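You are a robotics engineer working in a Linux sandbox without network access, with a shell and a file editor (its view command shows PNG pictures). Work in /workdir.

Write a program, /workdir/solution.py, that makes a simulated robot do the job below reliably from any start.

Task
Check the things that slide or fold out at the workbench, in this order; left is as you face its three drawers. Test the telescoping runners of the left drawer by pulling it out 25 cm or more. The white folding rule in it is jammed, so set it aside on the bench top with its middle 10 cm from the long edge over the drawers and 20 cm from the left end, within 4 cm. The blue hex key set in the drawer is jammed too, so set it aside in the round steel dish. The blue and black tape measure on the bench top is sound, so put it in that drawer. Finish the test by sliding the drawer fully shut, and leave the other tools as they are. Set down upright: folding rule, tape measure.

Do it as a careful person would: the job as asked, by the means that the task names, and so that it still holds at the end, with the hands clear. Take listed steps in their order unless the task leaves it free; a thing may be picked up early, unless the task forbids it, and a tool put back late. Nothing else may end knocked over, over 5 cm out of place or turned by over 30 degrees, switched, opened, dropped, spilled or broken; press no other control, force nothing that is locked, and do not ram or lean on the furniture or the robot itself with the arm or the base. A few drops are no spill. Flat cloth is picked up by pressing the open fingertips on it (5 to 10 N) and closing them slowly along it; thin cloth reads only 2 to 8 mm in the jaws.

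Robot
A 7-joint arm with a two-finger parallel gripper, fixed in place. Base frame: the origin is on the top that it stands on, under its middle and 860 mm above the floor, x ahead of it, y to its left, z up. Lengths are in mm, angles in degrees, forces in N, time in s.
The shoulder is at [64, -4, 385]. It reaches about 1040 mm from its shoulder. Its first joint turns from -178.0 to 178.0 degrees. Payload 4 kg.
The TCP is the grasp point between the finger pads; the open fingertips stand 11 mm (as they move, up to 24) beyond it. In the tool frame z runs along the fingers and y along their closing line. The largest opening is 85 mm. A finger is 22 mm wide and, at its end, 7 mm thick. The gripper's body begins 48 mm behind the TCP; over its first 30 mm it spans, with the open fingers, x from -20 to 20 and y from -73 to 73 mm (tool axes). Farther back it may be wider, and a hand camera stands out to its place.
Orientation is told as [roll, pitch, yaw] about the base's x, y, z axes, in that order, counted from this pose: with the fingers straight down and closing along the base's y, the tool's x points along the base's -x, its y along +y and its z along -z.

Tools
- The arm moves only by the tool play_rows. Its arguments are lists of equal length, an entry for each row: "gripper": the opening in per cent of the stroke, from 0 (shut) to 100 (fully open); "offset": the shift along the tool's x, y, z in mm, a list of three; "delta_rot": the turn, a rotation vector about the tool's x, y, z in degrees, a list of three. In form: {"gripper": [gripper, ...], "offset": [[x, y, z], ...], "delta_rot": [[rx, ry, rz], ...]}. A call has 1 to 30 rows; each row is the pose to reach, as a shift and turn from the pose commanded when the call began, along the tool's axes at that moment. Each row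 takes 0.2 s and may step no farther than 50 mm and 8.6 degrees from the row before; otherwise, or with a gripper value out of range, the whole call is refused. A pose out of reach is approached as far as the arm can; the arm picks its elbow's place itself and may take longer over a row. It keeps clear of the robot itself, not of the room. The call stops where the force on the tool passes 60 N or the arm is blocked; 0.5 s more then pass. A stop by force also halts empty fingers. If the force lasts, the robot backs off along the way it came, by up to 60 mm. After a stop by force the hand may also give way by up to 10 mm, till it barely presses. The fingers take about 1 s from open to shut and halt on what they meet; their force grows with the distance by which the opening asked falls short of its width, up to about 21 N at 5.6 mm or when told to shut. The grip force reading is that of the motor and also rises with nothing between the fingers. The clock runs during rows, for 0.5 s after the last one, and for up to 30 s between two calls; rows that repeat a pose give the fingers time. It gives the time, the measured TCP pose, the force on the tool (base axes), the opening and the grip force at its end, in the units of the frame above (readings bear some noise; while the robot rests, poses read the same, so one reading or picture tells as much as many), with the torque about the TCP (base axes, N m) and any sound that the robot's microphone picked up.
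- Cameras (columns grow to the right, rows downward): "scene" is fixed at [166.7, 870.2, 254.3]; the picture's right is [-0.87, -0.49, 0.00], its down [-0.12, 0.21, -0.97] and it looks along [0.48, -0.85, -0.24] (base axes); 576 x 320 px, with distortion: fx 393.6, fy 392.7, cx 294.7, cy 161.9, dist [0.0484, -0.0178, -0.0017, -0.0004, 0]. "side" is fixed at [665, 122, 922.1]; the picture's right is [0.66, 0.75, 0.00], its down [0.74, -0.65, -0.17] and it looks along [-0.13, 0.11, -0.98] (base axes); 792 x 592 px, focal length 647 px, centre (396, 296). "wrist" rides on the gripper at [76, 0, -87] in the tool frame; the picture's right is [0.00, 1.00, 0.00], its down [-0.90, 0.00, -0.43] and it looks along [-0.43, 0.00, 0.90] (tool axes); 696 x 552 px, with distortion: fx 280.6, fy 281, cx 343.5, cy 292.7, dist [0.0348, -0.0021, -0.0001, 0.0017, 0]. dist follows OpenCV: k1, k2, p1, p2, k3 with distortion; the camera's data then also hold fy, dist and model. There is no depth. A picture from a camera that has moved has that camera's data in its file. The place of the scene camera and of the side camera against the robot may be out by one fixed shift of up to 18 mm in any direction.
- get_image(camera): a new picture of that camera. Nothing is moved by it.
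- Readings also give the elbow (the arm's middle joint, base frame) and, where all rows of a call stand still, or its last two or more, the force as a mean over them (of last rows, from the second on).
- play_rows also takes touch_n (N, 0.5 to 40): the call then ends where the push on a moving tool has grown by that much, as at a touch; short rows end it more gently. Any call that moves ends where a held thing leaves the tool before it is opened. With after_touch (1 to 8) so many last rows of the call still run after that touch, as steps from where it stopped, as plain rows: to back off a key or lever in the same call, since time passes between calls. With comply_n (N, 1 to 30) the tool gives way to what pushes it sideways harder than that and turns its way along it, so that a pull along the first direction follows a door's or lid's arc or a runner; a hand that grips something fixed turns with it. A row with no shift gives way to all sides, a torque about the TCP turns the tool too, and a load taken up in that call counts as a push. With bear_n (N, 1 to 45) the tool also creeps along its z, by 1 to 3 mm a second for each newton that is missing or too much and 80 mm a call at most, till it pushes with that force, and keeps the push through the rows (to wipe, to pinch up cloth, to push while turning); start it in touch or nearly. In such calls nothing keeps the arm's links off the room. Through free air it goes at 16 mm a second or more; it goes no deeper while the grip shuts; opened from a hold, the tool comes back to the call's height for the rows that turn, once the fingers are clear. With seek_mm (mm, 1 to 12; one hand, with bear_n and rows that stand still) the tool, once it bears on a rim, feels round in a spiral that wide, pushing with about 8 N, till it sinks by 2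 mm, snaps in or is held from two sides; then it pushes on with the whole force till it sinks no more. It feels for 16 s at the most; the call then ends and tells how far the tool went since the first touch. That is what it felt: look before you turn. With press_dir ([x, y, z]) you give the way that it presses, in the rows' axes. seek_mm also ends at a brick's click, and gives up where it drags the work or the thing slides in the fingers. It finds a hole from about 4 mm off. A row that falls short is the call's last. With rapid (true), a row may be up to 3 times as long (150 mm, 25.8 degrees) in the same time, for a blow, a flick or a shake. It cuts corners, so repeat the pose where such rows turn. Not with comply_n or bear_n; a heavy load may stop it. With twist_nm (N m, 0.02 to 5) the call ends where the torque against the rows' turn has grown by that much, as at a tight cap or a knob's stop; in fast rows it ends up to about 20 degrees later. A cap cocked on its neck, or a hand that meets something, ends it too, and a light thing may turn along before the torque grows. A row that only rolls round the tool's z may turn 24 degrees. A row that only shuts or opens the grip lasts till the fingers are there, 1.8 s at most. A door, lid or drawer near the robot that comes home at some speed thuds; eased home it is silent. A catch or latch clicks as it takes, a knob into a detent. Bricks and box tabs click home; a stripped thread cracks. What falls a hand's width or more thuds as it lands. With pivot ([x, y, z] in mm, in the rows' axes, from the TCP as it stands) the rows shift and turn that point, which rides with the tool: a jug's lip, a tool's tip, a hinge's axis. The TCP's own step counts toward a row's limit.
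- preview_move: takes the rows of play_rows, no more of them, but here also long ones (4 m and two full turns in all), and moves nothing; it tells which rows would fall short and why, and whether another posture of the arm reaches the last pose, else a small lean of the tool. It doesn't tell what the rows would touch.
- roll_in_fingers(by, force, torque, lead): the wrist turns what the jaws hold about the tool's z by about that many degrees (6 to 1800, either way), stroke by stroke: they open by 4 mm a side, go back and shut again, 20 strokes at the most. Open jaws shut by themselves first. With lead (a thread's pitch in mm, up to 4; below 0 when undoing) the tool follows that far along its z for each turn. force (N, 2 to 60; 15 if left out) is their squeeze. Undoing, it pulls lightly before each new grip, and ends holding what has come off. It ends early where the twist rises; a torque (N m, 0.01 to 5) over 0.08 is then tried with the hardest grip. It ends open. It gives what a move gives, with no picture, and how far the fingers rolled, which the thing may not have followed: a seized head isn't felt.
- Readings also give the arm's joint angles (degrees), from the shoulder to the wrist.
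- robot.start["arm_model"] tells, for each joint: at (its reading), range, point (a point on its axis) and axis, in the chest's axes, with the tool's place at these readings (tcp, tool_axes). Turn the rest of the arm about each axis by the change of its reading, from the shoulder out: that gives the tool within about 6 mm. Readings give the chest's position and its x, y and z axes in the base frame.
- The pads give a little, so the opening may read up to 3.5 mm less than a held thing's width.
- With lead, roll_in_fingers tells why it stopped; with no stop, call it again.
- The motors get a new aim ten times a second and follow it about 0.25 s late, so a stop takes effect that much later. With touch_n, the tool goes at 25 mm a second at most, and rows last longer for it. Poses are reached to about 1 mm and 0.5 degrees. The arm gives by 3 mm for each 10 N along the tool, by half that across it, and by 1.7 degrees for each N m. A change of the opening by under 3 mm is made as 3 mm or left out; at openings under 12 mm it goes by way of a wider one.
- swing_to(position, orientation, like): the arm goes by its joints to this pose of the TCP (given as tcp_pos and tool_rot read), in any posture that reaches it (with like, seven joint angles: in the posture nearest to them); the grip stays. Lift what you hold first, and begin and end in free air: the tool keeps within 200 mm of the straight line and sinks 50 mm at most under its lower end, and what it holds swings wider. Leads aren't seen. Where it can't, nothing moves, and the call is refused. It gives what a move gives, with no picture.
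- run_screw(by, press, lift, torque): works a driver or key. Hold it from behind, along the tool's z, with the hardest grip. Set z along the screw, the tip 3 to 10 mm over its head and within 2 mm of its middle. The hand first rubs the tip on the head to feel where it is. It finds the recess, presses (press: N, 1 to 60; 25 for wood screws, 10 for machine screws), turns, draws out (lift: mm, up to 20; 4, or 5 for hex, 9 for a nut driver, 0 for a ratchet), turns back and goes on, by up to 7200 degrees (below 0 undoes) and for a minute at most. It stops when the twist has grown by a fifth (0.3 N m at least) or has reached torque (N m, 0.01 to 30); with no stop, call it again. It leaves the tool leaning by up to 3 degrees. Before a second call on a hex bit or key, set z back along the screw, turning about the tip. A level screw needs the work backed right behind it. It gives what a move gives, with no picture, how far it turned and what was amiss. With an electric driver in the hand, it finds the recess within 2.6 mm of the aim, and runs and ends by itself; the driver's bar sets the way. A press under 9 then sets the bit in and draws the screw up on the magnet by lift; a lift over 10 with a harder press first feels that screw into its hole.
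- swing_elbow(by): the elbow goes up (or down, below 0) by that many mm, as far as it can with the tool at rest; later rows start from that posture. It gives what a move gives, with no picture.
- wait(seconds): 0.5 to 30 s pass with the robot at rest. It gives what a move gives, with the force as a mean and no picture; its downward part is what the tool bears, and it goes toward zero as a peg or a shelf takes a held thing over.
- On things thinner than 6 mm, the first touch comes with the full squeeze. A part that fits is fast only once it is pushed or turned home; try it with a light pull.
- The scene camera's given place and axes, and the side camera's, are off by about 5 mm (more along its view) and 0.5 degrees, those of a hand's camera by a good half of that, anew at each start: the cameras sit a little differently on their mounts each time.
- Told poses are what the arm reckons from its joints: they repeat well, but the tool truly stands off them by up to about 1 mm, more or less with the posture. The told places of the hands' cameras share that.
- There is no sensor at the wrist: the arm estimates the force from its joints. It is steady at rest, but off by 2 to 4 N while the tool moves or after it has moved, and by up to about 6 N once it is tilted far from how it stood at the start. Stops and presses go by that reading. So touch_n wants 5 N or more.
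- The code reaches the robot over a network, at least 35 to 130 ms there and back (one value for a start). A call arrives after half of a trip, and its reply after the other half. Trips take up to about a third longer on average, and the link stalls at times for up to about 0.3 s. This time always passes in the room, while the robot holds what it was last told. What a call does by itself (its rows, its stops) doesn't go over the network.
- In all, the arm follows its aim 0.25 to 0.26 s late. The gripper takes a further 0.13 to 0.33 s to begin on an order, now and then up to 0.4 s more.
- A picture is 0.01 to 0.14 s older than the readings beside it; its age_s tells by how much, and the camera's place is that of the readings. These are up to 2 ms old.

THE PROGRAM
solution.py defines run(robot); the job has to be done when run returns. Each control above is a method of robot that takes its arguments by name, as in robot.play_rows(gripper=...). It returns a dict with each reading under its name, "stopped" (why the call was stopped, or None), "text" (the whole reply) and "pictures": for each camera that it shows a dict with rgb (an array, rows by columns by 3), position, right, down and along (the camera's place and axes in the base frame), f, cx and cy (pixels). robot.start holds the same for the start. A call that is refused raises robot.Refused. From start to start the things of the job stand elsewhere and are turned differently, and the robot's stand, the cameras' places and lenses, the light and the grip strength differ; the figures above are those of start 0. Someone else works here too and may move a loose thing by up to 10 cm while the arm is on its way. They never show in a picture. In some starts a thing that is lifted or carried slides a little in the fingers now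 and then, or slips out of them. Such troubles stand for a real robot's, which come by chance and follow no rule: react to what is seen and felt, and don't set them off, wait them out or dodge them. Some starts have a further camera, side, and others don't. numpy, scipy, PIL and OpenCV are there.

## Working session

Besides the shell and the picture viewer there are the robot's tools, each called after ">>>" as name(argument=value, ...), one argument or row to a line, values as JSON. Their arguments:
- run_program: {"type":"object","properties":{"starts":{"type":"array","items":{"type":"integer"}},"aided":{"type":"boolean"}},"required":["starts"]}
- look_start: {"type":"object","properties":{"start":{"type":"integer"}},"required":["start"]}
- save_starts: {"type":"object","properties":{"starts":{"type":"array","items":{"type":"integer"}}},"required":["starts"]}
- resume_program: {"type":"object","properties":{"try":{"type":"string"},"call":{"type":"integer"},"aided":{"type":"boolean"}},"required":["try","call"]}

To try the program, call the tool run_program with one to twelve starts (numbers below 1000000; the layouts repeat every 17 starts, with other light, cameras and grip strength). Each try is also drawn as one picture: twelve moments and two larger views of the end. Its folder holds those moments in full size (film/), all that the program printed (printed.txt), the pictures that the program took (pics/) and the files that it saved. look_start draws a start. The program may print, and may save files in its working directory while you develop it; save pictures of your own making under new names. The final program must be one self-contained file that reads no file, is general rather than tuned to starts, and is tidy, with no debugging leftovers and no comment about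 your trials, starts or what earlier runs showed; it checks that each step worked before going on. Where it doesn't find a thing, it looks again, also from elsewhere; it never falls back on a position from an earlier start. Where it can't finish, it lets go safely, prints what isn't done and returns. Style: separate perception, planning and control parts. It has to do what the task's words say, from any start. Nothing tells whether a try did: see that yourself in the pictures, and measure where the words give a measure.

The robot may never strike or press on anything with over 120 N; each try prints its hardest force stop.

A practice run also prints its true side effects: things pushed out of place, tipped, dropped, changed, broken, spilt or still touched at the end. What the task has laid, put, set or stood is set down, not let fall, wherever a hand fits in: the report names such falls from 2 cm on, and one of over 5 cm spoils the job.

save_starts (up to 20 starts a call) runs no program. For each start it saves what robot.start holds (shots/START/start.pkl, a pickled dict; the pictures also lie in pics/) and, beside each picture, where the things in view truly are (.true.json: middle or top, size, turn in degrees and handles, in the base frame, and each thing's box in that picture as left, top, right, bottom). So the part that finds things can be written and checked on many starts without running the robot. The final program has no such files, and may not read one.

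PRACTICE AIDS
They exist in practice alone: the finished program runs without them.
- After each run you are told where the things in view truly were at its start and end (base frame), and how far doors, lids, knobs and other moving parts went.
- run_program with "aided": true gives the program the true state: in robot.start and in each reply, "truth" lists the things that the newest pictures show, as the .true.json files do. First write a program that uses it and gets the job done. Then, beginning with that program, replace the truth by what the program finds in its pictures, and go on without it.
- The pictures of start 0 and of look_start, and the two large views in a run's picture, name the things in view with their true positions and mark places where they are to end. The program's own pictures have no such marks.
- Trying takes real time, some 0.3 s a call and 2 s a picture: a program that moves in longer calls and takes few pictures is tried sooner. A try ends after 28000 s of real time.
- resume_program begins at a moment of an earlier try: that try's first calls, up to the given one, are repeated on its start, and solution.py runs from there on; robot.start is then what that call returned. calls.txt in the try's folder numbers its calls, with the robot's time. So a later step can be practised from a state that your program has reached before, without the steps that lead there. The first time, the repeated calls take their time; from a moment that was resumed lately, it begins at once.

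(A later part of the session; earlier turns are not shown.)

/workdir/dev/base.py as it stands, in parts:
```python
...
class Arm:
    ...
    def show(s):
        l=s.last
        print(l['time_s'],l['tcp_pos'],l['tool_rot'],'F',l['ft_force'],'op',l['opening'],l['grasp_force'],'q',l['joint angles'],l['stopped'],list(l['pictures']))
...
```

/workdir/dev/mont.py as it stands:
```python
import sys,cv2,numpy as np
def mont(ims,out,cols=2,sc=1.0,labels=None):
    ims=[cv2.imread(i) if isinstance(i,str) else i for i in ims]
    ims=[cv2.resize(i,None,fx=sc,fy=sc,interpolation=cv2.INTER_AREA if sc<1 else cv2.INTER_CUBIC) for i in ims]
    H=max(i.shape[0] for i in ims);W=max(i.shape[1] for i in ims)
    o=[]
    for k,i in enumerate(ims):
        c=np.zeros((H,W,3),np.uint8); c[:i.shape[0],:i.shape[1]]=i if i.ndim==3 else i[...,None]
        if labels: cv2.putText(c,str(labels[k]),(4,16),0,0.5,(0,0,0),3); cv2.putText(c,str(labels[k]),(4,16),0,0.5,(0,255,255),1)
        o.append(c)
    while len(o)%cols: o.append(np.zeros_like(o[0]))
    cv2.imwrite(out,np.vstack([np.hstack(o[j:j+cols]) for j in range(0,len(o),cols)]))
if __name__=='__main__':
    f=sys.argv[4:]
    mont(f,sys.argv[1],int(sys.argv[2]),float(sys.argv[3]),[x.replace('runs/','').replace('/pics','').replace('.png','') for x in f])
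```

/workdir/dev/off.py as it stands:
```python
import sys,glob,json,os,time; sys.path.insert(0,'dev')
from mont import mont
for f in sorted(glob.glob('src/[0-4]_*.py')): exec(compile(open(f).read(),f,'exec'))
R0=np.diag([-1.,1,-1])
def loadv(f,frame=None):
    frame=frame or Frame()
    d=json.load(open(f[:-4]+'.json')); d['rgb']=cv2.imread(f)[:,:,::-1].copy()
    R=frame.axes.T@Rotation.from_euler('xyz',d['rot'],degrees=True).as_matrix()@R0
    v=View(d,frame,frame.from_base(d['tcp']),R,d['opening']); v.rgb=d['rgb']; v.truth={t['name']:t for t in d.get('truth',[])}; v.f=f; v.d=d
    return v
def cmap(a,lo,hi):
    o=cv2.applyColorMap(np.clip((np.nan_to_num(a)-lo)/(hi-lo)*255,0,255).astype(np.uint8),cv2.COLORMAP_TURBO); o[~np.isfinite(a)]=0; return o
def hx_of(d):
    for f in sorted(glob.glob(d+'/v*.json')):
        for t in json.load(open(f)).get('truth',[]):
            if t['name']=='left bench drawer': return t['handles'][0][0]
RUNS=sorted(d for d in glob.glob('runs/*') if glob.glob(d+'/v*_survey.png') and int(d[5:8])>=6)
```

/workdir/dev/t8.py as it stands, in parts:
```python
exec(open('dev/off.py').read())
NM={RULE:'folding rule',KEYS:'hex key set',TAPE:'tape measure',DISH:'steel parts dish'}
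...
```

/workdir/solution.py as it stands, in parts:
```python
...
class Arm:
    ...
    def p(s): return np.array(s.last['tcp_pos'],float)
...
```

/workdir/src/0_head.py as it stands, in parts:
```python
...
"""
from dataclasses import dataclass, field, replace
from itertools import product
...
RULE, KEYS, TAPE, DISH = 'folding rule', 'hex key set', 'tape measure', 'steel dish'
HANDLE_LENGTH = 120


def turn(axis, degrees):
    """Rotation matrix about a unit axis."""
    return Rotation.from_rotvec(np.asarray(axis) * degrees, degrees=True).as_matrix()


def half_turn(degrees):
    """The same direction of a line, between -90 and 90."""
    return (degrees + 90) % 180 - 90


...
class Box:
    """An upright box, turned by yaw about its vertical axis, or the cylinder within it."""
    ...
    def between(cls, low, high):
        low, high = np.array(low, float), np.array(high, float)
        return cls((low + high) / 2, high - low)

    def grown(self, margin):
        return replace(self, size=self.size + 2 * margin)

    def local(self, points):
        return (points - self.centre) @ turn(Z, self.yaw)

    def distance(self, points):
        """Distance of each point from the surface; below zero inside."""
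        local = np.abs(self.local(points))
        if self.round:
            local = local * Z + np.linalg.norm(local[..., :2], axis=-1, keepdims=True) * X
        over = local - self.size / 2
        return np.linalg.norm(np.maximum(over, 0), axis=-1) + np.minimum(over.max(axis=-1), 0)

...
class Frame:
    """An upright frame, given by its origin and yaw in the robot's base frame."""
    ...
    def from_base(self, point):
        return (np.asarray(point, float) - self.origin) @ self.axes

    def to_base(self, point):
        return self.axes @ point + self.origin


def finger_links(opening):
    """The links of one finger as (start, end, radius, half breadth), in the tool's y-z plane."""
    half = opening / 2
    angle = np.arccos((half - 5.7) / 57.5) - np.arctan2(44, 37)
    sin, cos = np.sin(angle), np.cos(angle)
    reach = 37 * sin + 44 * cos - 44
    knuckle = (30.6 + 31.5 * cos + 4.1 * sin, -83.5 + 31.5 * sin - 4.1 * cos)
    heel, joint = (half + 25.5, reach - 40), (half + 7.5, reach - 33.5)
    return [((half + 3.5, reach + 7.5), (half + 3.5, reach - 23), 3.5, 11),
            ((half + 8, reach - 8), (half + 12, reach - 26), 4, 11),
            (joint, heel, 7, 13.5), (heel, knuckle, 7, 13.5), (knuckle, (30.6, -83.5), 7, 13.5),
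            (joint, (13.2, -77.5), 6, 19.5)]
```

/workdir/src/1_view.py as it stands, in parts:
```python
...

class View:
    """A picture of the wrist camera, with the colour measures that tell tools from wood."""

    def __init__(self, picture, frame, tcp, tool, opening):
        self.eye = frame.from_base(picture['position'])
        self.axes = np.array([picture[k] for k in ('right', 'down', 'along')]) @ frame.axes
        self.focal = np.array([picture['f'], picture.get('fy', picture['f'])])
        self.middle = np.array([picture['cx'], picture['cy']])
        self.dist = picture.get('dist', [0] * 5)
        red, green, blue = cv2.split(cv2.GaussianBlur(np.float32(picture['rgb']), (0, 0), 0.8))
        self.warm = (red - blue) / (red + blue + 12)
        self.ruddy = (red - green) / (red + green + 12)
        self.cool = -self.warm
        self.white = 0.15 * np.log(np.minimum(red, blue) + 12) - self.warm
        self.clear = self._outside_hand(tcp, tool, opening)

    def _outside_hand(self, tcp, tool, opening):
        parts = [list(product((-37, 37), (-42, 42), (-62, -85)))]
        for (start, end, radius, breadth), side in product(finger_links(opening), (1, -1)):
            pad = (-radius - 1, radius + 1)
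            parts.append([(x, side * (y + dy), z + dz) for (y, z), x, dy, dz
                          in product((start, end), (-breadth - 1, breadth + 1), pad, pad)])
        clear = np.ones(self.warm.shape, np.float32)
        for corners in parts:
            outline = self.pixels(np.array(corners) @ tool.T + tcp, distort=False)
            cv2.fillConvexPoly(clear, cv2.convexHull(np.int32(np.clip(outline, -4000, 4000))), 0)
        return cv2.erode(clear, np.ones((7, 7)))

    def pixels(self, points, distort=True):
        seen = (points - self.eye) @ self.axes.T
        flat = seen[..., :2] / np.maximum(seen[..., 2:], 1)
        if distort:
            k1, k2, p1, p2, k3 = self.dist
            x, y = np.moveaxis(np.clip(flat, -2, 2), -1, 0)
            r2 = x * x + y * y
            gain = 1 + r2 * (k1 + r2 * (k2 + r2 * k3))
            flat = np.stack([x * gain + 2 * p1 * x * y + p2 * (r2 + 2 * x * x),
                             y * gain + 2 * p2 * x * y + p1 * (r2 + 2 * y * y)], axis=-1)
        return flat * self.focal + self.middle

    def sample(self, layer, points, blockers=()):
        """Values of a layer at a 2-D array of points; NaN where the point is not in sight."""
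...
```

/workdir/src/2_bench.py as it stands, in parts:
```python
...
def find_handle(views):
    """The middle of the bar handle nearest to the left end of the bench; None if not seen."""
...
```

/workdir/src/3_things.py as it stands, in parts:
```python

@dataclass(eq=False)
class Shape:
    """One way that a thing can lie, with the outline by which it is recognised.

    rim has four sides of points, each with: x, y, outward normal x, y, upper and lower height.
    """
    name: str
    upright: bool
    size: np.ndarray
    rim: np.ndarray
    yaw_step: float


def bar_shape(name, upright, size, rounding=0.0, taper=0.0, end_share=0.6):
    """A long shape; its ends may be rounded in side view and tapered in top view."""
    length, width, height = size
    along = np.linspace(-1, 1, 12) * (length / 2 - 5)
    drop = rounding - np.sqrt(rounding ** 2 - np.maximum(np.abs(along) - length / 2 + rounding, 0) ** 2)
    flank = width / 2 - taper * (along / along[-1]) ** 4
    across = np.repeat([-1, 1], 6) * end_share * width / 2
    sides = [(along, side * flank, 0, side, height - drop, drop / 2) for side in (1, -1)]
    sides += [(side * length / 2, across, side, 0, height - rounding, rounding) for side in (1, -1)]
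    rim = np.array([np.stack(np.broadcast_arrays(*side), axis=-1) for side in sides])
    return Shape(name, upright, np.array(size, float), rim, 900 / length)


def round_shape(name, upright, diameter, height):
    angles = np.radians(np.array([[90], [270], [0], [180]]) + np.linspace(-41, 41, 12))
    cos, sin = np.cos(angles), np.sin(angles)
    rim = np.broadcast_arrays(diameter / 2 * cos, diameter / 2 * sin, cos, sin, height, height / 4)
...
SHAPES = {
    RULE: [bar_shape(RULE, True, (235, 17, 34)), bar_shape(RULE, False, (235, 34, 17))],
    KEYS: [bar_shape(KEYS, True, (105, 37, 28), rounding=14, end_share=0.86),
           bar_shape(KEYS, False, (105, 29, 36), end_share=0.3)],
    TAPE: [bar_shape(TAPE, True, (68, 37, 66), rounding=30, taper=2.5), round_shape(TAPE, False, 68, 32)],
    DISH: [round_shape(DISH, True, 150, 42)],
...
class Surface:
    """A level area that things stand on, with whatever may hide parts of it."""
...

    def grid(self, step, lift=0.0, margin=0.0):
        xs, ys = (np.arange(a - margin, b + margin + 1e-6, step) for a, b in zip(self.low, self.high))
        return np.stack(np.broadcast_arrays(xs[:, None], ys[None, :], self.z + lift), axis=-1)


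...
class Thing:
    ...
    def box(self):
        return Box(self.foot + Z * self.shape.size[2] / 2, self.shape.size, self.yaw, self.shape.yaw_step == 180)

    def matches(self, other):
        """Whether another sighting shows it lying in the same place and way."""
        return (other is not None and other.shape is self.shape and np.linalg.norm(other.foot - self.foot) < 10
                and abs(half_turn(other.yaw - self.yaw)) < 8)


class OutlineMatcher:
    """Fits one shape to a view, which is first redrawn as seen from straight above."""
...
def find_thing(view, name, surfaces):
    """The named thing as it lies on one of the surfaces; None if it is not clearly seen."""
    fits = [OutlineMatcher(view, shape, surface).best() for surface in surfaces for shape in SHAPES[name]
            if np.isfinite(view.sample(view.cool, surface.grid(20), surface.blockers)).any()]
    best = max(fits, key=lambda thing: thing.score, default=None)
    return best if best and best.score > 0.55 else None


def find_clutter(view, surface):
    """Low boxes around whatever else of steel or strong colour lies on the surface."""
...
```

View /workdir/view/a.png

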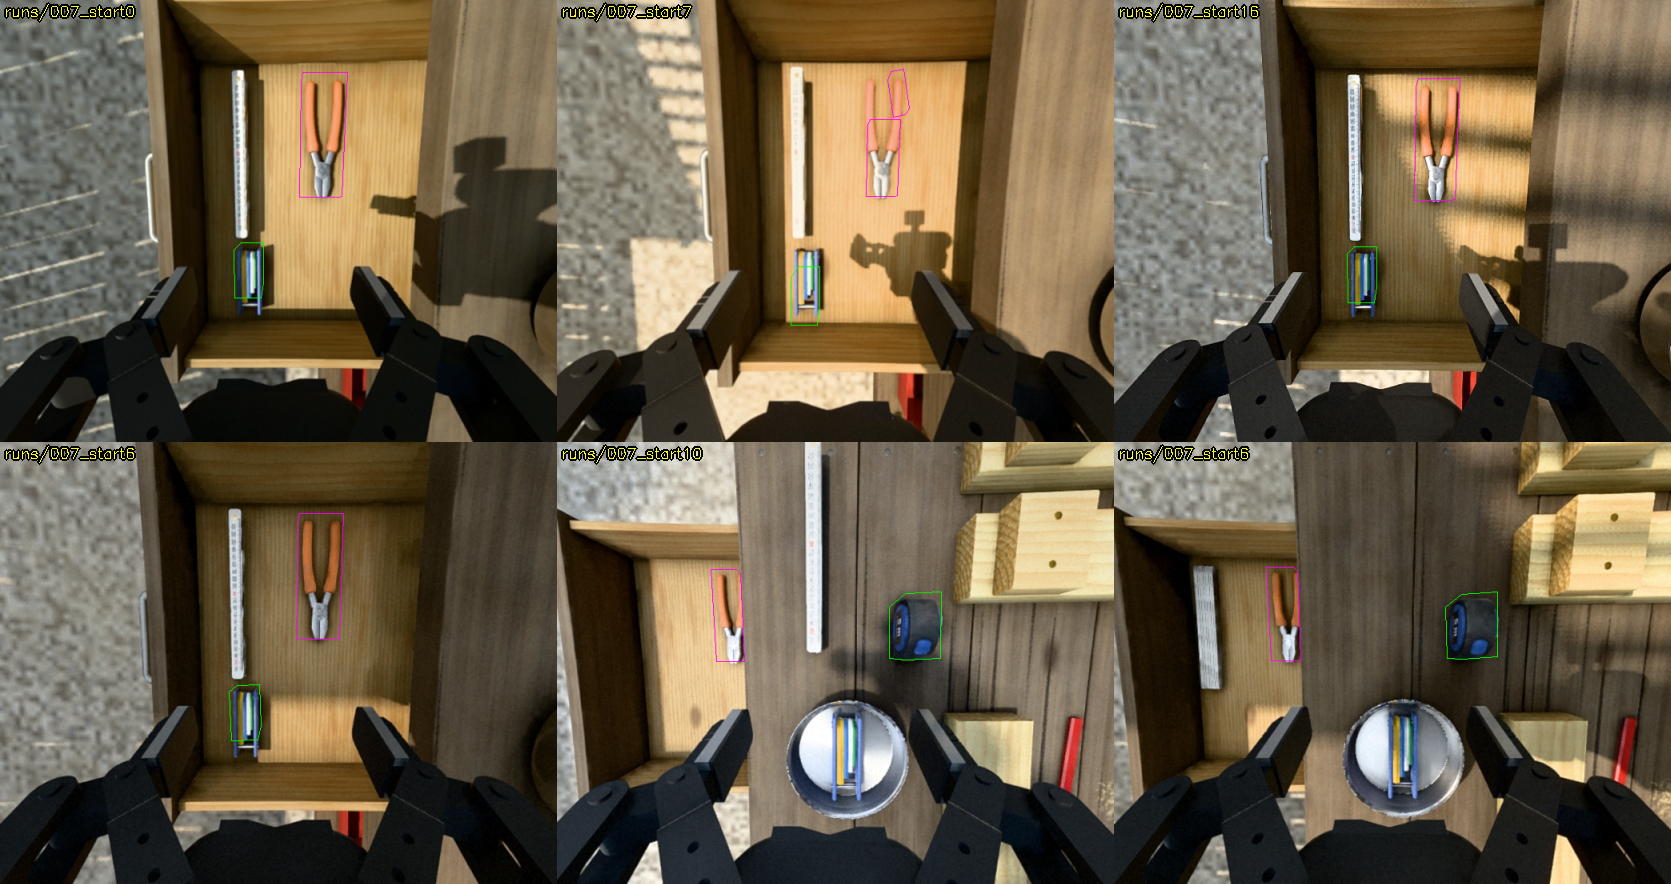

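```bash
cd /workdir; python3 - <<'EOF'
s=open('src/0_head.py').read()
s=s.replace("from dataclasses import","from copy import copy\nfrom dataclasses import")
s=s.replace('''    def local(self, points):''','''    def points(self, counts=(2, 2, 2)):
        """A grid of points that spans it."""
        unit = np.array(list(product(*(np.linspace(-0.5, 0.5, n) for n in counts))))
        if self.round:
            unit = np.array([turn(Z, angle) @ [0.5, 0, z] for angle in range(0, 360, 20) for z in (-0.5, 0.5)])
        return (unit * self.size) @ turn(Z, self.yaw).T + self.centre

    def local(self, points):''')
s=s.replace('''def finger_links(opening):''','''@dataclass(eq=False)
class Pose:
    """The grasp point and, as columns, the tool's axes."""
    tcp: np.ndarray
    tool: np.ndarray

    def world(self, points):
        return points @ self.tool.T + self.tcp

    def shifted(self, shift):
        return Pose(self.tcp + shift, self.tool)

    def back(self, distance):
        return self.shifted(-distance * self.tool[:, 2])

    def at_height(self, z):
        return self.shifted(Z * (z - self.tcp[2]))

    def way_to(self, other):
        """Shift and rotation vector to another pose, along this pose's tool axes."""
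        spin = Rotation.from_matrix(self.tool.T @ other.tool).as_rotvec(degrees=True)
        return self.tool.T @ (other.tcp - self.tcp), spin

    def path_to(self, other, count):
        shift, spin = self.way_to(other)
        return [Pose(self.world(shift * share), self.tool @ turn(spin, share)) for share in np.linspace(0, 1, count)]


def finger_links(opening):''')
s=s.replace('HANDLE_LENGTH = 120\n',"BENCH, DRAWER = 'bench', 'drawer'\nHANDLE_LENGTH = 120\n")
open('src/0_head.py','w').write(s)

s=open('src/1_view.py').read()
i=s.index("    def _outside_hand"); j=s.index("    def pixels")
s=s[:i]+'''    def _cover(self, corners):
        outline = np.int32(np.clip(self.pixels(corners, distort=False), -4000, 4000))
        cv2.fillConvexPoly(self.clear, cv2.convexHull(outline), 0)

    def without(self, bodies):
        """The same view with the outlines of these bodies (each a set of points) left out."""
        view = copy(self)
        view.clear = self.clear.copy()
        for points in bodies:
            if np.all((points - self.eye) @ self.axes[2] > 0):
                view._cover(points)
        return view

'''+s[j:]
s=s.replace("def __init__(self, picture, frame, tcp, tool, opening):","def __init__(self, picture, frame, pose, opening):")
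s=s.replace("""        self.clear = self._outside_hand(tcp, tool, opening)
""","""        self.clear = np.ones_like(self.warm)
        for corners in hand_parts(opening):
            self._cover(pose.world(corners))
        self.clear = cv2.erode(self.clear, np.ones((7, 7)))
""")
s=s.replace('''class View:''','''def hand_parts(opening):
    """The corners of the palm and of each finger link, in the tool frame."""
    parts = [list(product((-37, 37), (-42, 42), (-62, -85)))]
    for (start, end, radius, breadth), side in product(finger_links(opening), (1, -1)):
        pad = (-radius - 1, radius + 1)
        parts.append([(x, side * (y + dy), z + dz) for (y, z), x, dy, dz
                      in product((start, end), (-breadth - 1, breadth + 1), pad, pad)])
    return [np.array(part) for part in parts]


class View:''')
open('src/1_view.py','w').write(s)

s=open('src/3_things.py').read()
s=s.replace('''    fits = [OutlineMatcher(view, shape, surface).best() for surface in surfaces for shape in SHAPES[name]
            if np.isfinite(view.sample(view.cool, surface.grid(20), surface.blockers)).any()]
''','''    surfaces = [surface for surface in surfaces if view.eye[2] > surface.z + 90
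                and np.isfinite(view.sample(view.cool, surface.grid(10), surface.blockers)).any()]
    fits = [OutlineMatcher(view, shape, surface).best() for surface in surfaces for shape in SHAPES[name]]
''')
s=s.replace("best.score > 0.55","best.score > (0.5 if best.on == DISH else 0.6)")
s=s.replace('''    def grid(self, step''','''    def around(self, point, radius):
        """The part within that distance of a point, or the nearest part."""
        middle = np.clip(point[:2], self.low, self.high)
        return replace(self, low=np.maximum(self.low, middle - radius), high=np.minimum(self.high, middle + radius))

    def grid(self, step''')
open('src/3_things.py','w').write(s)
s=open('dev/off.py').read()
s=s.replace("View(d,frame,frame.from_base(d['tcp']),R,d['opening'])","View(d,frame,Pose(frame.from_base(d['tcp']),R),d['opening'])")
open('dev/off.py','w').write(s)
EOF
cat > src/4_plan.py <<'EOF'

# ---------------------------------------------------------------------------------------------
# Planning
# ---------------------------------------------------------------------------------------------

CAMERA = np.array([76.0, 0, -87])
SHOULDER = np.array([60.0, 0, 385])
WRIST_BEHIND_TCP, WRIST_REACH = 310, 715
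FULLY_OPEN = 85.0
RULE_GOAL = np.array([-200.0, -100, 0])
DISH_FLOOR = 14


def hand(roll=0.0, pitch=0.0, yaw=0.0):
    """Tool axes with the fingers down and the camera towards +x, then leant and turned.

    Roll leans the hand towards +y and pitch towards -x.  At a pitch of 25 the camera looks straight down.
    """
    return turn(Z, yaw) @ turn(X, -roll) @ turn(Y, -pitch) @ np.diag([1.0, -1, -1])


def hand_spheres(opening):
    """Spheres (x, y, z, radius) in the tool frame that fill the fingers, the wrist and the camera."""
    spheres = [(0, 0, -z, 46) for z in range(110, 330, 30)]
    spheres += [(x, y, -82, 19) for x, y in product((-18, 18), (-22, 22))]
    spheres += [(70, y, -105, 26) for y in (-20, 20)]
    for (start, end, radius, breadth), side in product(finger_links(opening), (1, -1)):
        for (y, z), x in product(np.linspace(start, end, 4), (radius - breadth, breadth - radius)):
            spheres.append((x, side * y, z, radius))
    return np.array(spheres)


def clearance(spheres, poses, obstacles):
    """The least gap between the spheres, carried through the poses, and the obstacles."""
    centres = np.array([pose.world(spheres[:, :3]) for pose in poses])
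    return min((box.distance(centres) - spheres[:, 3]).min() for box in obstacles)


@dataclass
class Drawer:
    """The drawer's build, told from the middle of its handle."""
    shut_handle: np.ndarray
    travel: float = 0.0
    FRONT_THICKNESS = 18
    HANDLE_THICKNESS = 10

    @property
    def handle(self):
        return self.shut_handle + Y * self.travel

    def walls(self):
        spans = [((-217, -57, -60), (217, -39, 58)), ((-217, -380, -60), (-203, -57, 56)),
                 ((203, -380, -60), (217, -57, 56))]
        return [Box.between(self.handle + low, self.handle + high) for low, high in spans]

    def floor(self):
        low, high = self.handle + [-192, -355, -52], self.handle + [192, -65, -52]
        return Surface(DRAWER, low[:2], high[:2], low[2], (BENCH_TOP, *self.walls()))

    def by_handle(self, travel):
        """The grip on the handle, slanted so that the hand clears the bench's edge and the drawer's front."""
        roll = np.interp(travel, (0, 130), (47, 40))
        return Pose(self.shut_handle + [-28, travel, 0], hand(roll, 45)).back(3)

    def by_front(self, travel):
        """The grip on the upper edge of the front, for where the handle is too far out to reach."""
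        return Pose(self.shut_handle + [-110, travel - 48, 58], hand(0, 15))


BENCH_TOP = Box.between((-1500, -750, -46), (0, 0, 0))


class Scene:
    """What is known of the workplace, and what the hand can do in it."""

    def __init__(self, frame):
        self.shoulder = frame.from_base(SHOULDER)
        self.drawer = None
        self.things = {}
        self.clutter = {}

    def surfaces(self, name):
        """Where the named thing may be lying."""
        found = {BENCH: Surface(BENCH, np.array([-720.0, -350]), np.array([-10.0, -10]), 0.0)}
        if name != DISH and self.drawer and self.drawer.travel > 200:
            found[DRAWER] = self.drawer.floor()
        if name == KEYS and DISH in self.things:
            middle = self.things[DISH].foot[:2]
            found[DISH] = Surface(DISH, middle - 20, middle + 20, DISH_FLOOR)
        return found

    def obstacles(self, *but):
        parts = {name: [thing.box] for name, thing in self.things.items()}
        parts.update({BENCH: [BENCH_TOP], 'walls': self.drawer.walls() if self.drawer else [],
                      'clutter': [box for boxes in self.clutter.values() for box in boxes]})
        return [box for name, boxes in parts.items() if name not in but for box in boxes]

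    def in_reach(self, pose):
        return np.linalg.norm(pose.back(WRIST_BEHIND_TCP).tcp - self.shoulder) < WRIST_REACH

    def viewpoint(self, point, height, yaw=0.0):
        """A free pose from which the camera looks down on the point from about that height."""
        tcp = point + Z * height + turn(Z, yaw) @ (-25 * X - hand(0, 25) @ CAMERA)
        for lift, pitch in product(range(0, 200, 20), (25, 35, 45)):
            pose = Pose(tcp + Z * lift, hand(0, pitch, yaw))
            if self.in_reach(pose) and clearance(hand_spheres(FULLY_OPEN), [pose], self.obstacles()) > 25:
                break
        return pose

    def lookouts(self, surfaces):
        """Viewpoints over the surfaces: first one for the whole of each, then closer ones."""
        surfaces = [surface for surface in surfaces if surface.name != DISH]
        poses = [self.viewpoint(surface.middle, 360) for surface in surfaces]
        for surface, (x, y) in product(surfaces, ((-1, 1), (-1, -1), (1, -1), (1, 1))):
            poses.append(self.viewpoint(surface.middle + np.append(surface.high - surface.low, 0) * [x, y, 0] / 4, 300))
        return poses

    def route(self, spheres, start, goal, obstacles, gap=15):
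        """Up, across and down between two poses, no higher than needed to keep the gap."""
        lowest = max(start.tcp[2], goal.tcp[2])
        for z in np.arange(lowest, max(lowest, 200) + 1, 5):
            up, over = start.at_height(z), goal.at_height(z)
            if clearance(spheres, up.path_to(over, 25), obstacles) >= gap:
                break
        return [up, over, goal]


@dataclass(eq=False)
class Grasp:
    """A way to hold a thing across its width.  shape is how it lies once the hand is level."""
    shape: Shape
    pitch: float
    along: float
    above: float
    opening: float

    @property
    def width(self):
        return self.shape.size[1]

    def pose(self, centre, yaw, roll=0.0):
        offset = turn(Z, yaw) @ turn(X, -roll) @ [self.along, 0, self.above]
        return Pose(centre + offset, hand(roll, self.pitch, yaw))

    def standing(self, foot, yaw):
        return self.pose(foot + Z * self.shape.size[2] / 2, yaw)

    def load(self):
        """Points of the held thing, in the tool frame."""
        pose = self.pose(np.zeros(3), 0)
        return (Box(np.zeros(3), self.shape.size).points((13, 2, 2)) - pose.tcp) @ pose.tool

    def spheres(self, opening=None):
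        """The hand together with the held thing."""
        load = self.load()
        return np.vstack([hand_spheres(opening or self.width), np.c_[load, np.zeros(len(load))]])


@dataclass(eq=False)
class Pick:
    thing: Thing
    grasp: Grasp
    yaw: float
    roll: float

    @property
    def pose(self):
        return self.grasp.pose(self.thing.box.centre, self.yaw, self.roll)


def pick_options(thing):
    """Ways to take a thing from above, the plainest first."""
    shape, options = thing.shape, []
    rolls = (0, 2, -2, 4, -4, 6, -6, 9, -9, 12, -12, 16, -16, 20, -20, 25, -25, 30, -30, 35, -35)
    yaws = [thing.yaw] + [yaw for yaw in (thing.yaw - 180, thing.yaw + 180) if abs(yaw) < 120]
    if thing.box.round:
        yaws = [0, 45, -45, 90]
    tips = hand_spheres(shape.size[1])
    for roll, pitch in product(rolls, (15, 5, 25, -5, 35, 45)):
        depth = -(tips[:, :3] @ hand(roll, pitch)[2] - tips[:, 3]).min()
        above = (max(depth + 7, 0.63 * shape.size[2]) - shape.size[2] / 2) / np.cos(np.radians(roll))
        for yaw, share, spare in product(yaws, (0, 0.15, -0.15), (28, 16)):
            grasp = Grasp(shape, pitch, share * shape.size[0], above, min(shape.size[1] + spare, FULLY_OPEN))
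            cost = abs(roll) + abs(pitch - 15) / 5 + abs(yaw) / 30 + 50 * abs(share) + (28 - spare) / 2
            options.append((cost, Pick(thing, grasp, yaw, roll)))
    return [pick for _, pick in sorted(options, key=lambda option: option[0])]


def plan_pick(scene, options):
    """The first option that the arm reaches and that leaves room for the hand; None if there is none."""
    for least in (4, 1):
        for pick in options:
            pose, thing = pick.pose, pick.thing
            obstacles = scene.obstacles(thing.shape.name, *([DISH] if thing.on == DISH else []))
            approach = [pose.back(distance) for distance in (0, 15, 30, 50, 75, 100, 140)]
            if (scene.in_reach(pose) and scene.in_reach(approach[-1])
                    and clearance(hand_spheres(pick.grasp.opening), approach, obstacles) >= least):
                return pick
    return None


def plan_levelling(scene, pick):
    """Poses that lift the thing just off its support and level it where it has room to rise."""
    thing, grasp = pick.thing, pick.grasp
    obstacles, spheres = scene.obstacles(thing.on), grasp.spheres()
    lifted = pick.pose.shifted(6 * Z)
    shifts = sorted(product(range(-64, 65, 8), repeat=2), key=np.linalg.norm)
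    for rise, shift in product((8, 40, 80, 120), shifts):
        level = grasp.standing(thing.foot + [*shift, rise], pick.yaw)
        if (clearance(spheres, [level.shifted(Z * z) for z in range(0, 200, 20)], obstacles) >= 6
                and clearance(spheres, lifted.at_height(level.tcp[2]).path_to(level, 5), obstacles) >= 0):
            return [lifted, level] if rise == 8 else [lifted.at_height(level.tcp[2]), level]
    return [lifted.shifted(150 * Z), grasp.standing(thing.foot + 156 * Z, pick.yaw)]


def plan_spot(scene, grasp, on, spots, ideal, room):
    """Of the (foot, yaw) spots, the one nearest the ideal place with up to that much room; None if none is free."""
    obstacles, spheres = scene.obstacles(on), grasp.spheres(grasp.opening)
    best, least_cost = None, np.inf
    for foot, yaw in spots:
        pose = grasp.standing(foot, yaw)
        gap = clearance(spheres, [pose.shifted(Z * z) for z in range(0, 200, 40)], obstacles)
        cost = 0.2 * np.linalg.norm(foot - ideal) + 0.1 * abs(yaw) - min(gap, room)
        if gap > 3 and cost < least_cost and scene.in_reach(pose):
            best, least_cost = Thing(grasp.shape, foot, yaw, on), cost
    return best


def plan_goal(scene, grasp):
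    """Where and how the held thing is to stand in the end; None if there is no room."""
    name = grasp.shape.name
    if name == RULE:
        shifts = [shift for shift in product(range(-24, 25, 8), repeat=2) if np.linalg.norm(shift) < 26]
        spots = [(RULE_GOAL + [*shift, 0], yaw) for shift, yaw in product(shifts, (0, 15, -15, 30, -30, 45, -45))]
        return plan_spot(scene, grasp, BENCH, spots, RULE_GOAL, room=15)
    if name == KEYS:
        return Thing(grasp.shape, scene.things[DISH].foot + Z * DISH_FLOOR, 0, DISH)
    floor = scene.drawer.floor()
    spots = list(product(floor.grid(20).reshape(-1, 3), (0, 90)))
    return plan_spot(scene, grasp, DRAWER, spots, floor.middle, room=45)


def at_goal(thing):
    name = thing.shape.name
    if name == RULE:
        return thing.shape.upright and np.linalg.norm(thing.foot - RULE_GOAL) < 32
    return thing.on == DISH if name == KEYS else thing.shape.upright and thing.on == DRAWER

EOF
cat > src/5_control.py <<'EOF'

# ---------------------------------------------------------------------------------------------
# Control
# ---------------------------------------------------------------------------------------------

class Unfinished(Exception):
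    """A step can't be done."""


class Slipped(Exception):
    """What the fingers held has left them."""


class Blocked(Exception):
    """A move met something that it should not have met."""


class Arm:
    """The robot's controls and readings, in the working frame."""
    AT_REST = np.diag([-1.0, 1, -1])
    ROW_TIME, MOST_ROWS = 0.2, 30

    def __init__(self, robot):
        self.robot, self.reading, self.frame = robot, robot.start, Frame()
        self.aim = FULLY_OPEN
        self.held_width = None

    @property
    def pose(self):
        axes = Rotation.from_euler('xyz', self.reading['tool_rot'], degrees=True).as_matrix() @ self.AT_REST
        return Pose(self.frame.from_base(self.reading['tcp_pos']), self.frame.axes.T @ axes)

    @property
    def opening(self):
        return self.reading['opening']

    def _play(self, shifts, spins, **options):
        """Play rows; return why they were stopped, if they were."""
        grip = [100 * self.aim / FULLY_OPEN] * len(shifts)
        self.reading = self.robot.play_rows(gripper=grip, offset=shifts.tolist(), delta_rot=spins.tolist(), **options)
        stop = self.reading['stopped']
        if self.held_width and (self.opening < self.held_width / 3 or 'left the tool' in (stop or '')):
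            self.held_width = None
            raise Slipped
        return stop

    def _line(self, goal, speed, **options):
        shift, spin = self.pose.way_to(goal)
        rows = int(max(np.linalg.norm(shift) / (speed * self.ROW_TIME), np.linalg.norm(spin) / 7)) + 1
        shares = np.arange(1, min(rows, self.MOST_ROWS) + 1) / rows
        stop = self._play(np.outer(shares, shift), np.outer(shares, spin), **options)
        return stop if stop or rows <= self.MOST_ROWS else self._line(goal, speed, **options)

    def move(self, *poses, speed=200, opening=None):
        """Go through the poses in straight lines, at that many mm a second."""
        if opening is not None:
            self.aim = opening
        for goal in poses:
            shift, spin = self.pose.way_to(goal)
            if np.linalg.norm(shift) > 2 or np.linalg.norm(spin) > 1 or opening is not None:
                stop = self._line(goal, speed)
                if stop and np.linalg.norm(self.pose.tcp - goal.tcp) > 10:
                    raise Blocked(stop)

    def feel(self, goal, force, speed):
        """Go towards the pose until the push has grown by that force; return the distance that is left."""
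        self._line(goal, speed, touch_n=force)
        return np.linalg.norm(self.pose.tcp - goal.tcp)

    def swing(self, goal, like):
        angles = Rotation.from_matrix(self.frame.axes @ goal.tool @ self.AT_REST).as_euler('xyz', degrees=True)
        self.reading = self.robot.swing_to(position=self.frame.to_base(goal.tcp).tolist(),
                                           orientation=angles.tolist(), like=like)

    def open(self, opening):
        self.held_width, self.aim = None, opening
        self._play(np.zeros((1, 3)), np.zeros((1, 3)))

    def close_on(self, width, tolerance):
        """Shut the fingers; return whether they hold something of that width."""
        self.open(0)
        if abs(self.opening - width) < tolerance:
            self.held_width = width
        return self.held_width is not None

    def look(self):
        picture = self.robot.get_image(camera='wrist')['pictures']['wrist']
        return View(picture, self.frame, self.pose, self.opening)

EOF
cat > src/6_job.py <<'EOF'

# ---------------------------------------------------------------------------------------------
# The job
# ---------------------------------------------------------------------------------------------

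SURVEY = [((560, 70, 330), 35), ((700, -10, 300), 35), ((640, 110, 380), 45), ((520, 10, 400), 35)]
ELBOW_UP = [10, 20, 0, 90, 0, 50, 0]
TEST_TRAVEL, HANDLE_TRAVEL, PUSHED_IN = 305, 170, 130
TRIES = 8


class Job:
    def __init__(self, robot):
        self.arm = Arm(robot)
        self.scene = None
        self.grasp = None
        self.shut_views = None

    # Getting about and looking

    def travel(self, goal, opening=FULLY_OPEN):
        """Take the hand, and what it holds, over everything that is in the way."""
        spheres = self.grasp.spheres() if self.grasp else hand_spheres(FULLY_OPEN)
        *way, goal = self.scene.route(spheres, self.arm.pose, goal, self.scene.obstacles())
        speed = 110 if self.grasp else 200
        self.arm.move(*way, speed=speed)
        self.arm.move(goal, speed=speed, opening=None if self.grasp or self.arm.aim == opening else opening)

    def look(self, but=None):
        """A view with the held thing and all known things but one left out."""
        things = self.scene.things
        shown = {but, DISH} if but == KEYS else {but, KEYS} if but == DISH else {but}
        bodies = [thing.box.grown(5).points() for name, thing in things.items() if name not in shown]
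        if self.grasp:
            bodies.append(self.arm.pose.world(self.grasp.load() * 1.1))
        return self.arm.look().without(bodies)

    def sight(self, name, near=None):
        """Look for a thing from here, anywhere or only near where it was, and note it if it is seen."""
        surfaces = self.scene.surfaces(name)
        surfaces = [surfaces[near.on].around(near.foot, 120)] if near else surfaces.values()
        thing = find_thing(self.look(name), name, surfaces)
        if thing:
            self.scene.things[name] = thing
        return thing

    def inspect(self, thing):
        """Look at a thing from straight above the place where it is thought to be."""
        self.travel(self.scene.viewpoint(thing.foot, 260, half_turn(thing.yaw)))
        return self.sight(thing.shape.name, near=thing)

    def locate(self, name, first=BENCH, hint=None):
        """Find a thing: where it was last seen, around the hint, and then from more and more places."""
        known = self.scene.things.get(name)
        thing = known and self.inspect(known)
        if thing and (thing.matches(known) or self.inspect(thing)):
            return self.scene.things[name]
        surfaces = sorted(self.scene.surfaces(name).values(), key=lambda surface: surface.name != first)
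        poses = [] if hint is None else [self.scene.viewpoint(hint, 300)]
        for pose in poses + self.scene.lookouts(surfaces):
            self.travel(pose)
            thing = self.sight(name)
            if thing and self.inspect(thing):
                return self.scene.things[name]
        self.scene.things.pop(name, None)
        raise Unfinished(f'the {name} was not found')

    def survey(self, on, names):
        """Note the named things and the clutter on a surface, as far as they show from above its middle."""
        surface = self.scene.surfaces(None)[on]
        self.travel(self.scene.viewpoint(surface.middle, 360))
        view = self.arm.look()
        for name in names:
            self.scene.things.pop(name, None)
        for name in (*names, None):
            rest = view.without(thing.box.grown(6).points() for thing in self.scene.things.values())
            if name is None:
                self.scene.clutter[on] = find_clutter(rest, surface)
            elif thing := find_thing(rest, name, [surface]):
                self.scene.things[name] = thing

    # The bench and the drawer

    def find_bench(self):
        arm, views = self.arm, []
        arm.move(arm.pose.at_height(max(arm.pose.tcp[2], 300)), opening=FULLY_OPEN)
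        for tcp, pitch in SURVEY:
            pose = Pose(np.array(tcp, float), hand(0, pitch))
            if views:
                arm.move(pose)
            else:
                arm.swing(pose, ELBOW_UP)
            views.append(arm.look())
            frame = find_bench(views[-2:]) if len(views) > 1 else None
            if frame:
                arm.frame, self.scene = frame, Scene(frame)
                return
        raise Unfinished('the corner of the bench was not found')

    def view_handle(self, x):
        """Look at the drawer fronts around x from two sides; return the handle seen there, or None."""
        self.travel(Pose(np.array([x - 40, 150, 120]), hand(20, 30)))
        views = []
        for tcp, roll, pitch in (((x - 90, 130, -10), 42, 40), ((x - 110, 140, -70), 70, 45)):
            self.arm.move(Pose(np.array(tcp, float), hand(roll, pitch)))
            views.append(self.arm.look())
        return find_handle(views)

    def find_drawer(self):
        for x in (-340, -280, -420):
            handle = self.view_handle(x)
            if handle is not None:
                self.scene.drawer, self.shut_views = Drawer(handle), x
                return
        raise Unfinished('the handle of the left drawer was not found')

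    def slide_drawer(self, by_handle, travel):
        """Grip the drawer by its handle or its front, slide it to that travel and let go."""
        arm, drawer = self.arm, self.scene.drawer
        grip, width = ((drawer.by_handle, drawer.HANDLE_THICKNESS) if by_handle
                       else (drawer.by_front, drawer.FRONT_THICKNESS))
        start, opening = grip(drawer.travel), width + 28
        if by_handle and arm.pose.tcp[2] < 0 and drawer.travel < 20:
            arm.move(start.back(90), opening=opening)
        else:
            self.travel(start.back(90), opening)
        arm.move(start.back(35))
        try:
            if arm.feel(start, force=10, speed=50) < 8 and arm.close_on(width, tolerance=4):
                try:
                    arm.move(grip(max(travel, 12)), speed=75)
                    if travel == 0:
                        arm.feel(grip(-14), force=12, speed=10)
                finally:
                    drawer.travel = max(arm.pose.tcp[1] - grip(0).tcp[1], 0)
        except (Slipped, Blocked):
            pass
        arm.open(opening)
        arm.move(arm.pose.back(80), speed=100)

    def open_drawer(self):
        self.find_drawer()
        drawer = self.scene.drawer
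        for _ in range(5):
            if drawer.travel < PUSHED_IN - 10:
                self.slide_drawer(True, HANDLE_TRAVEL)
            else:
                self.slide_drawer(False, TEST_TRAVEL)
            if drawer.travel > TEST_TRAVEL - 25:
                return
        raise Unfinished(f'the drawer came out only {drawer.travel:.0f} mm')

    def shut_drawer(self):
        drawer = self.scene.drawer
        self.scene.clutter.pop(DRAWER, None)
        self.scene.things = {name: thing for name, thing in self.scene.things.items() if thing.on != DRAWER}
        for _ in range(5):
            if drawer.travel > HANDLE_TRAVEL:
                self.slide_drawer(False, PUSHED_IN)
                continue
            self.slide_drawer(True, 0)
            if drawer.travel < 15:
                handle = self.view_handle(self.shut_views)
                if handle is not None:
                    drawer.travel = max(handle[1] - drawer.shut_handle[1], 0)
                if drawer.travel < 2.5:
                    return
        raise Unfinished(f'the drawer stands open by {drawer.travel:.0f} mm')

    # Picking up and setting down

    def take(self, thing):
        """Close in on a thing, checking on the way that it is still there; return the pick, or None."""
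        arm, name = self.arm, thing.shape.name
        pick = plan_pick(self.scene, pick_options(thing))
        if pick is None:
            raise Unfinished(f'there is no room to grip the {name}')
        opening = pick.grasp.opening
        self.travel(pick.pose.back(140), opening)
        arm.move(pick.pose.back(60), speed=120)
        if thing.matches(self.sight(name, near=thing)):
            if arm.feel(pick.pose, force=8, speed=50) < 8 and arm.close_on(pick.grasp.width - 1, tolerance=7):
                self.grasp = pick.grasp
                del self.scene.things[name]
                return pick
            arm.open(opening)
        arm.move(arm.pose.back(100), speed=100)
        return None

    def set_down(self, spot):
        """Lower the held thing until it bears on its support, let go and back away; return whether it did."""
        arm, grasp = self.arm, self.grasp
        goal = grasp.standing(spot.foot, spot.yaw)
        arm.move(goal.shifted(20 * Z), speed=90)
        for _ in range(3):
            if arm.feel(goal.shifted(-14 * Z), force=6, speed=10) < 14 + 6:
                break
        if arm.pose.tcp[2] > goal.tcp[2] + 16:
            return False
        self.let_go()
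        self.scene.things[grasp.shape.name] = replace(spot, yaw=half_turn(spot.yaw))
        return True

    def let_go(self):
        self.arm.open(self.grasp.opening)
        self.grasp = None
        self.arm.move(self.arm.pose.back(50), speed=80)

    def carry(self, pick):
        """Bring the held thing to its goal, looking once more there before it is lowered."""
        name, scene, grasp = pick.grasp.shape.name, self.scene, pick.grasp
        self.arm.move(*plan_levelling(scene, pick), speed=40)
        for _ in range(4):
            spot = plan_goal(scene, grasp)
            if spot is None:
                raise Unfinished(f'there is no room to set the {name} down')
            goal = grasp.standing(spot.foot, spot.yaw).shifted(20 * Z)
            self.arm.move(*scene.route(grasp.spheres(), self.arm.pose, goal, scene.obstacles())[:2], speed=110)
            if name == KEYS and not scene.things[DISH].matches(self.sight(DISH, near=scene.things[DISH])):
                self.locate(DISH)
            elif self.set_down(spot):
                return
            else:
                scene.clutter.setdefault(spot.on, []).append(spot.box)
        raise Unfinished(f'the {name} could not be set down')

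    def bring(self, name, first):
        """Take a thing to its goal and see that it stands there; start over if it gets away."""
        hint, dropped = None, False
        for _ in range(TRIES):
            try:
                thing = self.locate(name, first, hint)
                if at_goal(thing) and not dropped:
                    return
                pick = self.take(thing)
                if pick:
                    self.carry(pick)
                    dropped = False
            except Slipped:
                self.grasp, dropped = None, True
                self.arm.open(self.arm.opening + 40)
                tcp = self.arm.pose.tcp
                first = DRAWER if tcp[1] > 0 else BENCH
                hint = np.append(tcp[:2], self.scene.surfaces(name)[first].z)
        raise Unfinished(f'the {name} did not stay in the fingers or in its place')

    def make_safe(self):
        """Set down whatever is held right where it is, and lift the hand clear."""
        arm = self.arm
        try:
            if self.grasp:
                arm.feel(arm.pose.shifted(-400 * Z), force=6, speed=25)
                self.let_go()
        except Slipped:
            self.grasp = None
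        arm.move(arm.pose.at_height(max(arm.pose.tcp[2], 200)), speed=100)

    # The steps

    def test_runners(self):
        self.find_bench()
        self.survey(BENCH, (DISH, TAPE))
        self.open_drawer()
        self.survey(DRAWER, (RULE, KEYS))

    def set_rule_aside(self):
        self.bring(RULE, DRAWER)

    def put_keys_in_dish(self):
        self.locate(DISH)
        self.bring(KEYS, DRAWER)

    def put_tape_in_drawer(self):
        self.bring(TAPE, BENCH)

    def attempt(self, step, what):
        try:
            step()
            return True
        except (Unfinished, Blocked, self.arm.robot.Refused) as trouble:
            print(f'Not done: {what} ({trouble}).')
            self.make_safe()
            return False


def run(robot):
    job = Job(robot)
    if job.attempt(job.test_runners, 'pulling out the left drawer, and all that follows'):
        job.attempt(job.set_rule_aside, 'setting the folding rule aside')
        job.attempt(job.put_keys_in_dish, 'putting the hex key set in the dish')
        job.attempt(job.put_tape_in_drawer, 'putting the tape measure in the drawer')
        job.attempt(job.shut_drawer, 'shutting the drawer')
    job.make_safe()
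EOF
cat > dev/hooks.py <<'EOF'

# ==== dev hooks ====
import json as _json, time as _time, traceback as _tb
_LOG=[]; _ST={'n':0,'truth':{}, 'job':None}
_NM={RULE:'folding rule',KEYS:'hex key set',TAPE:'tape measure',DISH:'steel parts dish'}
def _r(a,n=1): return np.round(np.asarray(a,float),n).tolist()
class _Spy:
    def __init__(s,r): s.r=r; s.start=r.start; s.Refused=r.Refused; s.last=r.start; s.note(r.start)
    def note(s,l):
        for t in l.get('truth',[]):
            k=_ST['truth'].get(t['name']); job=_ST['job']
            held=job and job.grasp and _NM[job.grasp.shape.name]==t['name']
            if k and 'size' in t and 'centre' in t and not held and not k.get('held') and t['centre'][2]>-60 and k['centre'][2]>-60:
                if np.linalg.norm(np.array(t['centre'])-k['centre'])>15: _LOG.append(f"MOVED {t['name']} {k['centre']} -> {t['centre']} {t['yaw']} {t['tilt']}")
            _ST['truth'][t['name']]=dict(t,held=held)
    def __getattr__(s,name):
        f=getattr(s.r,name)
        def call(**kw):
            l=f(**kw); s.note(l)
            who='>'.join(x.name for x in _tb.extract_stack()[:-1] if x.name not in('_play','_line','run','_run','attempt','<module>','call','w'))[-60:]
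            if name=='get_image':
                c=l['pictures']['wrist']; _ST['n']+=1; fn=f"v{_ST['n']:02d}"
                cv2.imwrite(fn+'.png',c['rgb'][:,:,::-1])
                d={k:(v.tolist() if hasattr(v,'tolist') else v) for k,v in c.items() if k!='rgb'}
                d.update(truth=l.get('truth',[]),tcp=s.last['tcp_pos'],rot=s.last['tool_rot'],opening=s.last['opening'],who=who)
                _json.dump(d,open(fn+'.json','w')); _LOG.append(f'PIC {fn} {who}')
            elif 'tcp_pos' in l:
                s.last=l; snd=[x for x in l['text'].split('\n') if 'heard' in x]
                _LOG.append(f"{l['time_s']} {who} {l['tcp_pos']} {l['tool_rot']} F{l['ft_force']} op {l['opening']} q{_r(l['joint angles'],0)} {(l['stopped'] or '')[:90]} {snd or ''}")
            return l
        return call
def _wrap(name,show):
    f=globals()[name]
    def w(*a,**k):
        t0=_time.process_time(); r=f(*a,**k); _LOG.append(f'  {name} {show(r,*a)} [{_time.process_time()-t0:.1f}s]'); return r
    globals()[name]=w
def _show_thing(t,view,name,*a):
    tr=_ST['truth'].get(_NM[name]); trs=tr and (tr['centre'],tr['yaw'],tr['tilt'])
    if not t: return f'{name} NONE true {trs}'
    c=_ST['job'].arm.frame.to_base(t.box.centre)
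    return f"{name} on {t.on} up={t.shape.upright} {_r(c,0)} yaw {t.yaw:.0f} score {t.score:.2f} true {trs}"+(f" ERR {np.linalg.norm((c-tr['centre'])[:2]):.0f}" if tr else '')
_wrap('find_thing',_show_thing)
_wrap('find_bench',lambda r,*a:r and (_r(r.origin),round(r.yaw,2)))
_wrap('find_handle',lambda r,*a:r is not None and _r(_ST['job'].arm.frame.to_base(r)))
_wrap('find_clutter',lambda r,*a:[(_r(b.centre,0),_r(b.size,0)) for b in r])
_wrap('plan_pick',lambda p,*a:p and dict(roll=p.roll,yaw=round(p.yaw),pitch=p.grasp.pitch,along=round(p.grasp.along),above=round(p.grasp.above),op=p.grasp.opening))
_wrap('plan_levelling',lambda r,*a:[_r(p.tcp,0) for p in r])
_wrap('plan_goal',lambda t,*a:t and (_r(t.foot,0),t.yaw))
_init=Job.__init__
def _job_init(s,robot): _init(s,robot); _ST['job']=s
Job.__init__=_job_init
_run=run
def run(robot):
    try: _run(_Spy(robot))
    finally:
        open('log.txt','w').write('\n'.join(_LOG))
        print('slips',sum('left the tool' in l for l in _LOG),'pics',_ST['n'],[l for l in _LOG if l.startswith('MOVED')])
EOF
cat > dev/build.sh <<'EOF'
#!/bin/bash
# usage: build.sh [extra dev files]
cd /workdir; cat src/[0-9]_*.py "$@" > solution.py; python3 -m py_compile solution.py && wc -l solution.py
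EOF
chmod +x dev/build.sh; dev/build.sh dev/hooks.py; python3 -c "
import pickle
s=pickle.load(open('shots/0/start.pkl','rb'))
for j in s['arm_model']['joints'] if 'joints' in s['arm_model'] else [s['arm_model']]: print(j)
" | cut -c1-200
```

```text
1150 solution.py
{'at': [43.92, 27.34, -7.96, 100.17, 4.54, 52.92, 126.23], 'range': [[-175.0, 175.0], [-126.0, 126.0], [-175.0, 175.0], [2.0, 145.0], [-175.0, 175.0], [-117.0, 117.0], [-175.0, 175.0]], 'point': [[60.
```

>>> run_program(
  starts=[20],
  aided=true,
)

```text
start 20: the program ran to its end; ended at 212 s after 128 calls; force stops 0; side effects: none; picture: runs/008_start20/film.png
truly, at the start (base frame, mm): left bench drawer middle [680.0, -66.0, -130.0], slid to 0.0 (shut 0.0, open 330.0); steel parts dish middle [570.0, 0.0, 21.0], turned 180.0 degrees; tape measure middle [730.0, -80.0, 33.0], turned 180.0 degrees
truly, at the end (base frame, mm): left bench drawer middle [680.0, -66.0, -130.0], slid to -0.0 (shut 0.0, open 330.0); folding rule middle [823.0, 42.0, 17.0], turned 180.0 degrees; hex key set middle [570.0, 4.0, 28.0], turned -180.0 degrees; steel parts dish middle [570.0, 0.0, 21.0], turned 180.0 degrees; tape measure middle [611.0, -7.0, -128.0], turned 180.0 degrees
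truly, parts that move: left bench drawer slides from 0 (shut) to 330 (open) mm: 0 at the start, 0 to 300.8 on the way, -0 at the end; right nail slides from 0 (shut) to 24 (open) mm: 0 at the start, 0 to 0 on the way, 0 at the end; left nail slides from 0 (shut) to 24 (open) mm: 0 at the start, 0 to 0 on the way, 0 at the end; drill chuck turns from 0 (shut) to 360 (open) degrees: 0 at the start, 0 to 0 on the way, 0 at the end; drill trigger slides from 0 (shut) to 8 (open) mm: -0 at the start, -0 to -0 on the way, -0 at the end; middle bench drawer slides from 0 (shut) to 330 (open) mm: 0 at the start, 0 to 0 on the way, 0 at the end
slips 0 pics 19 []
```

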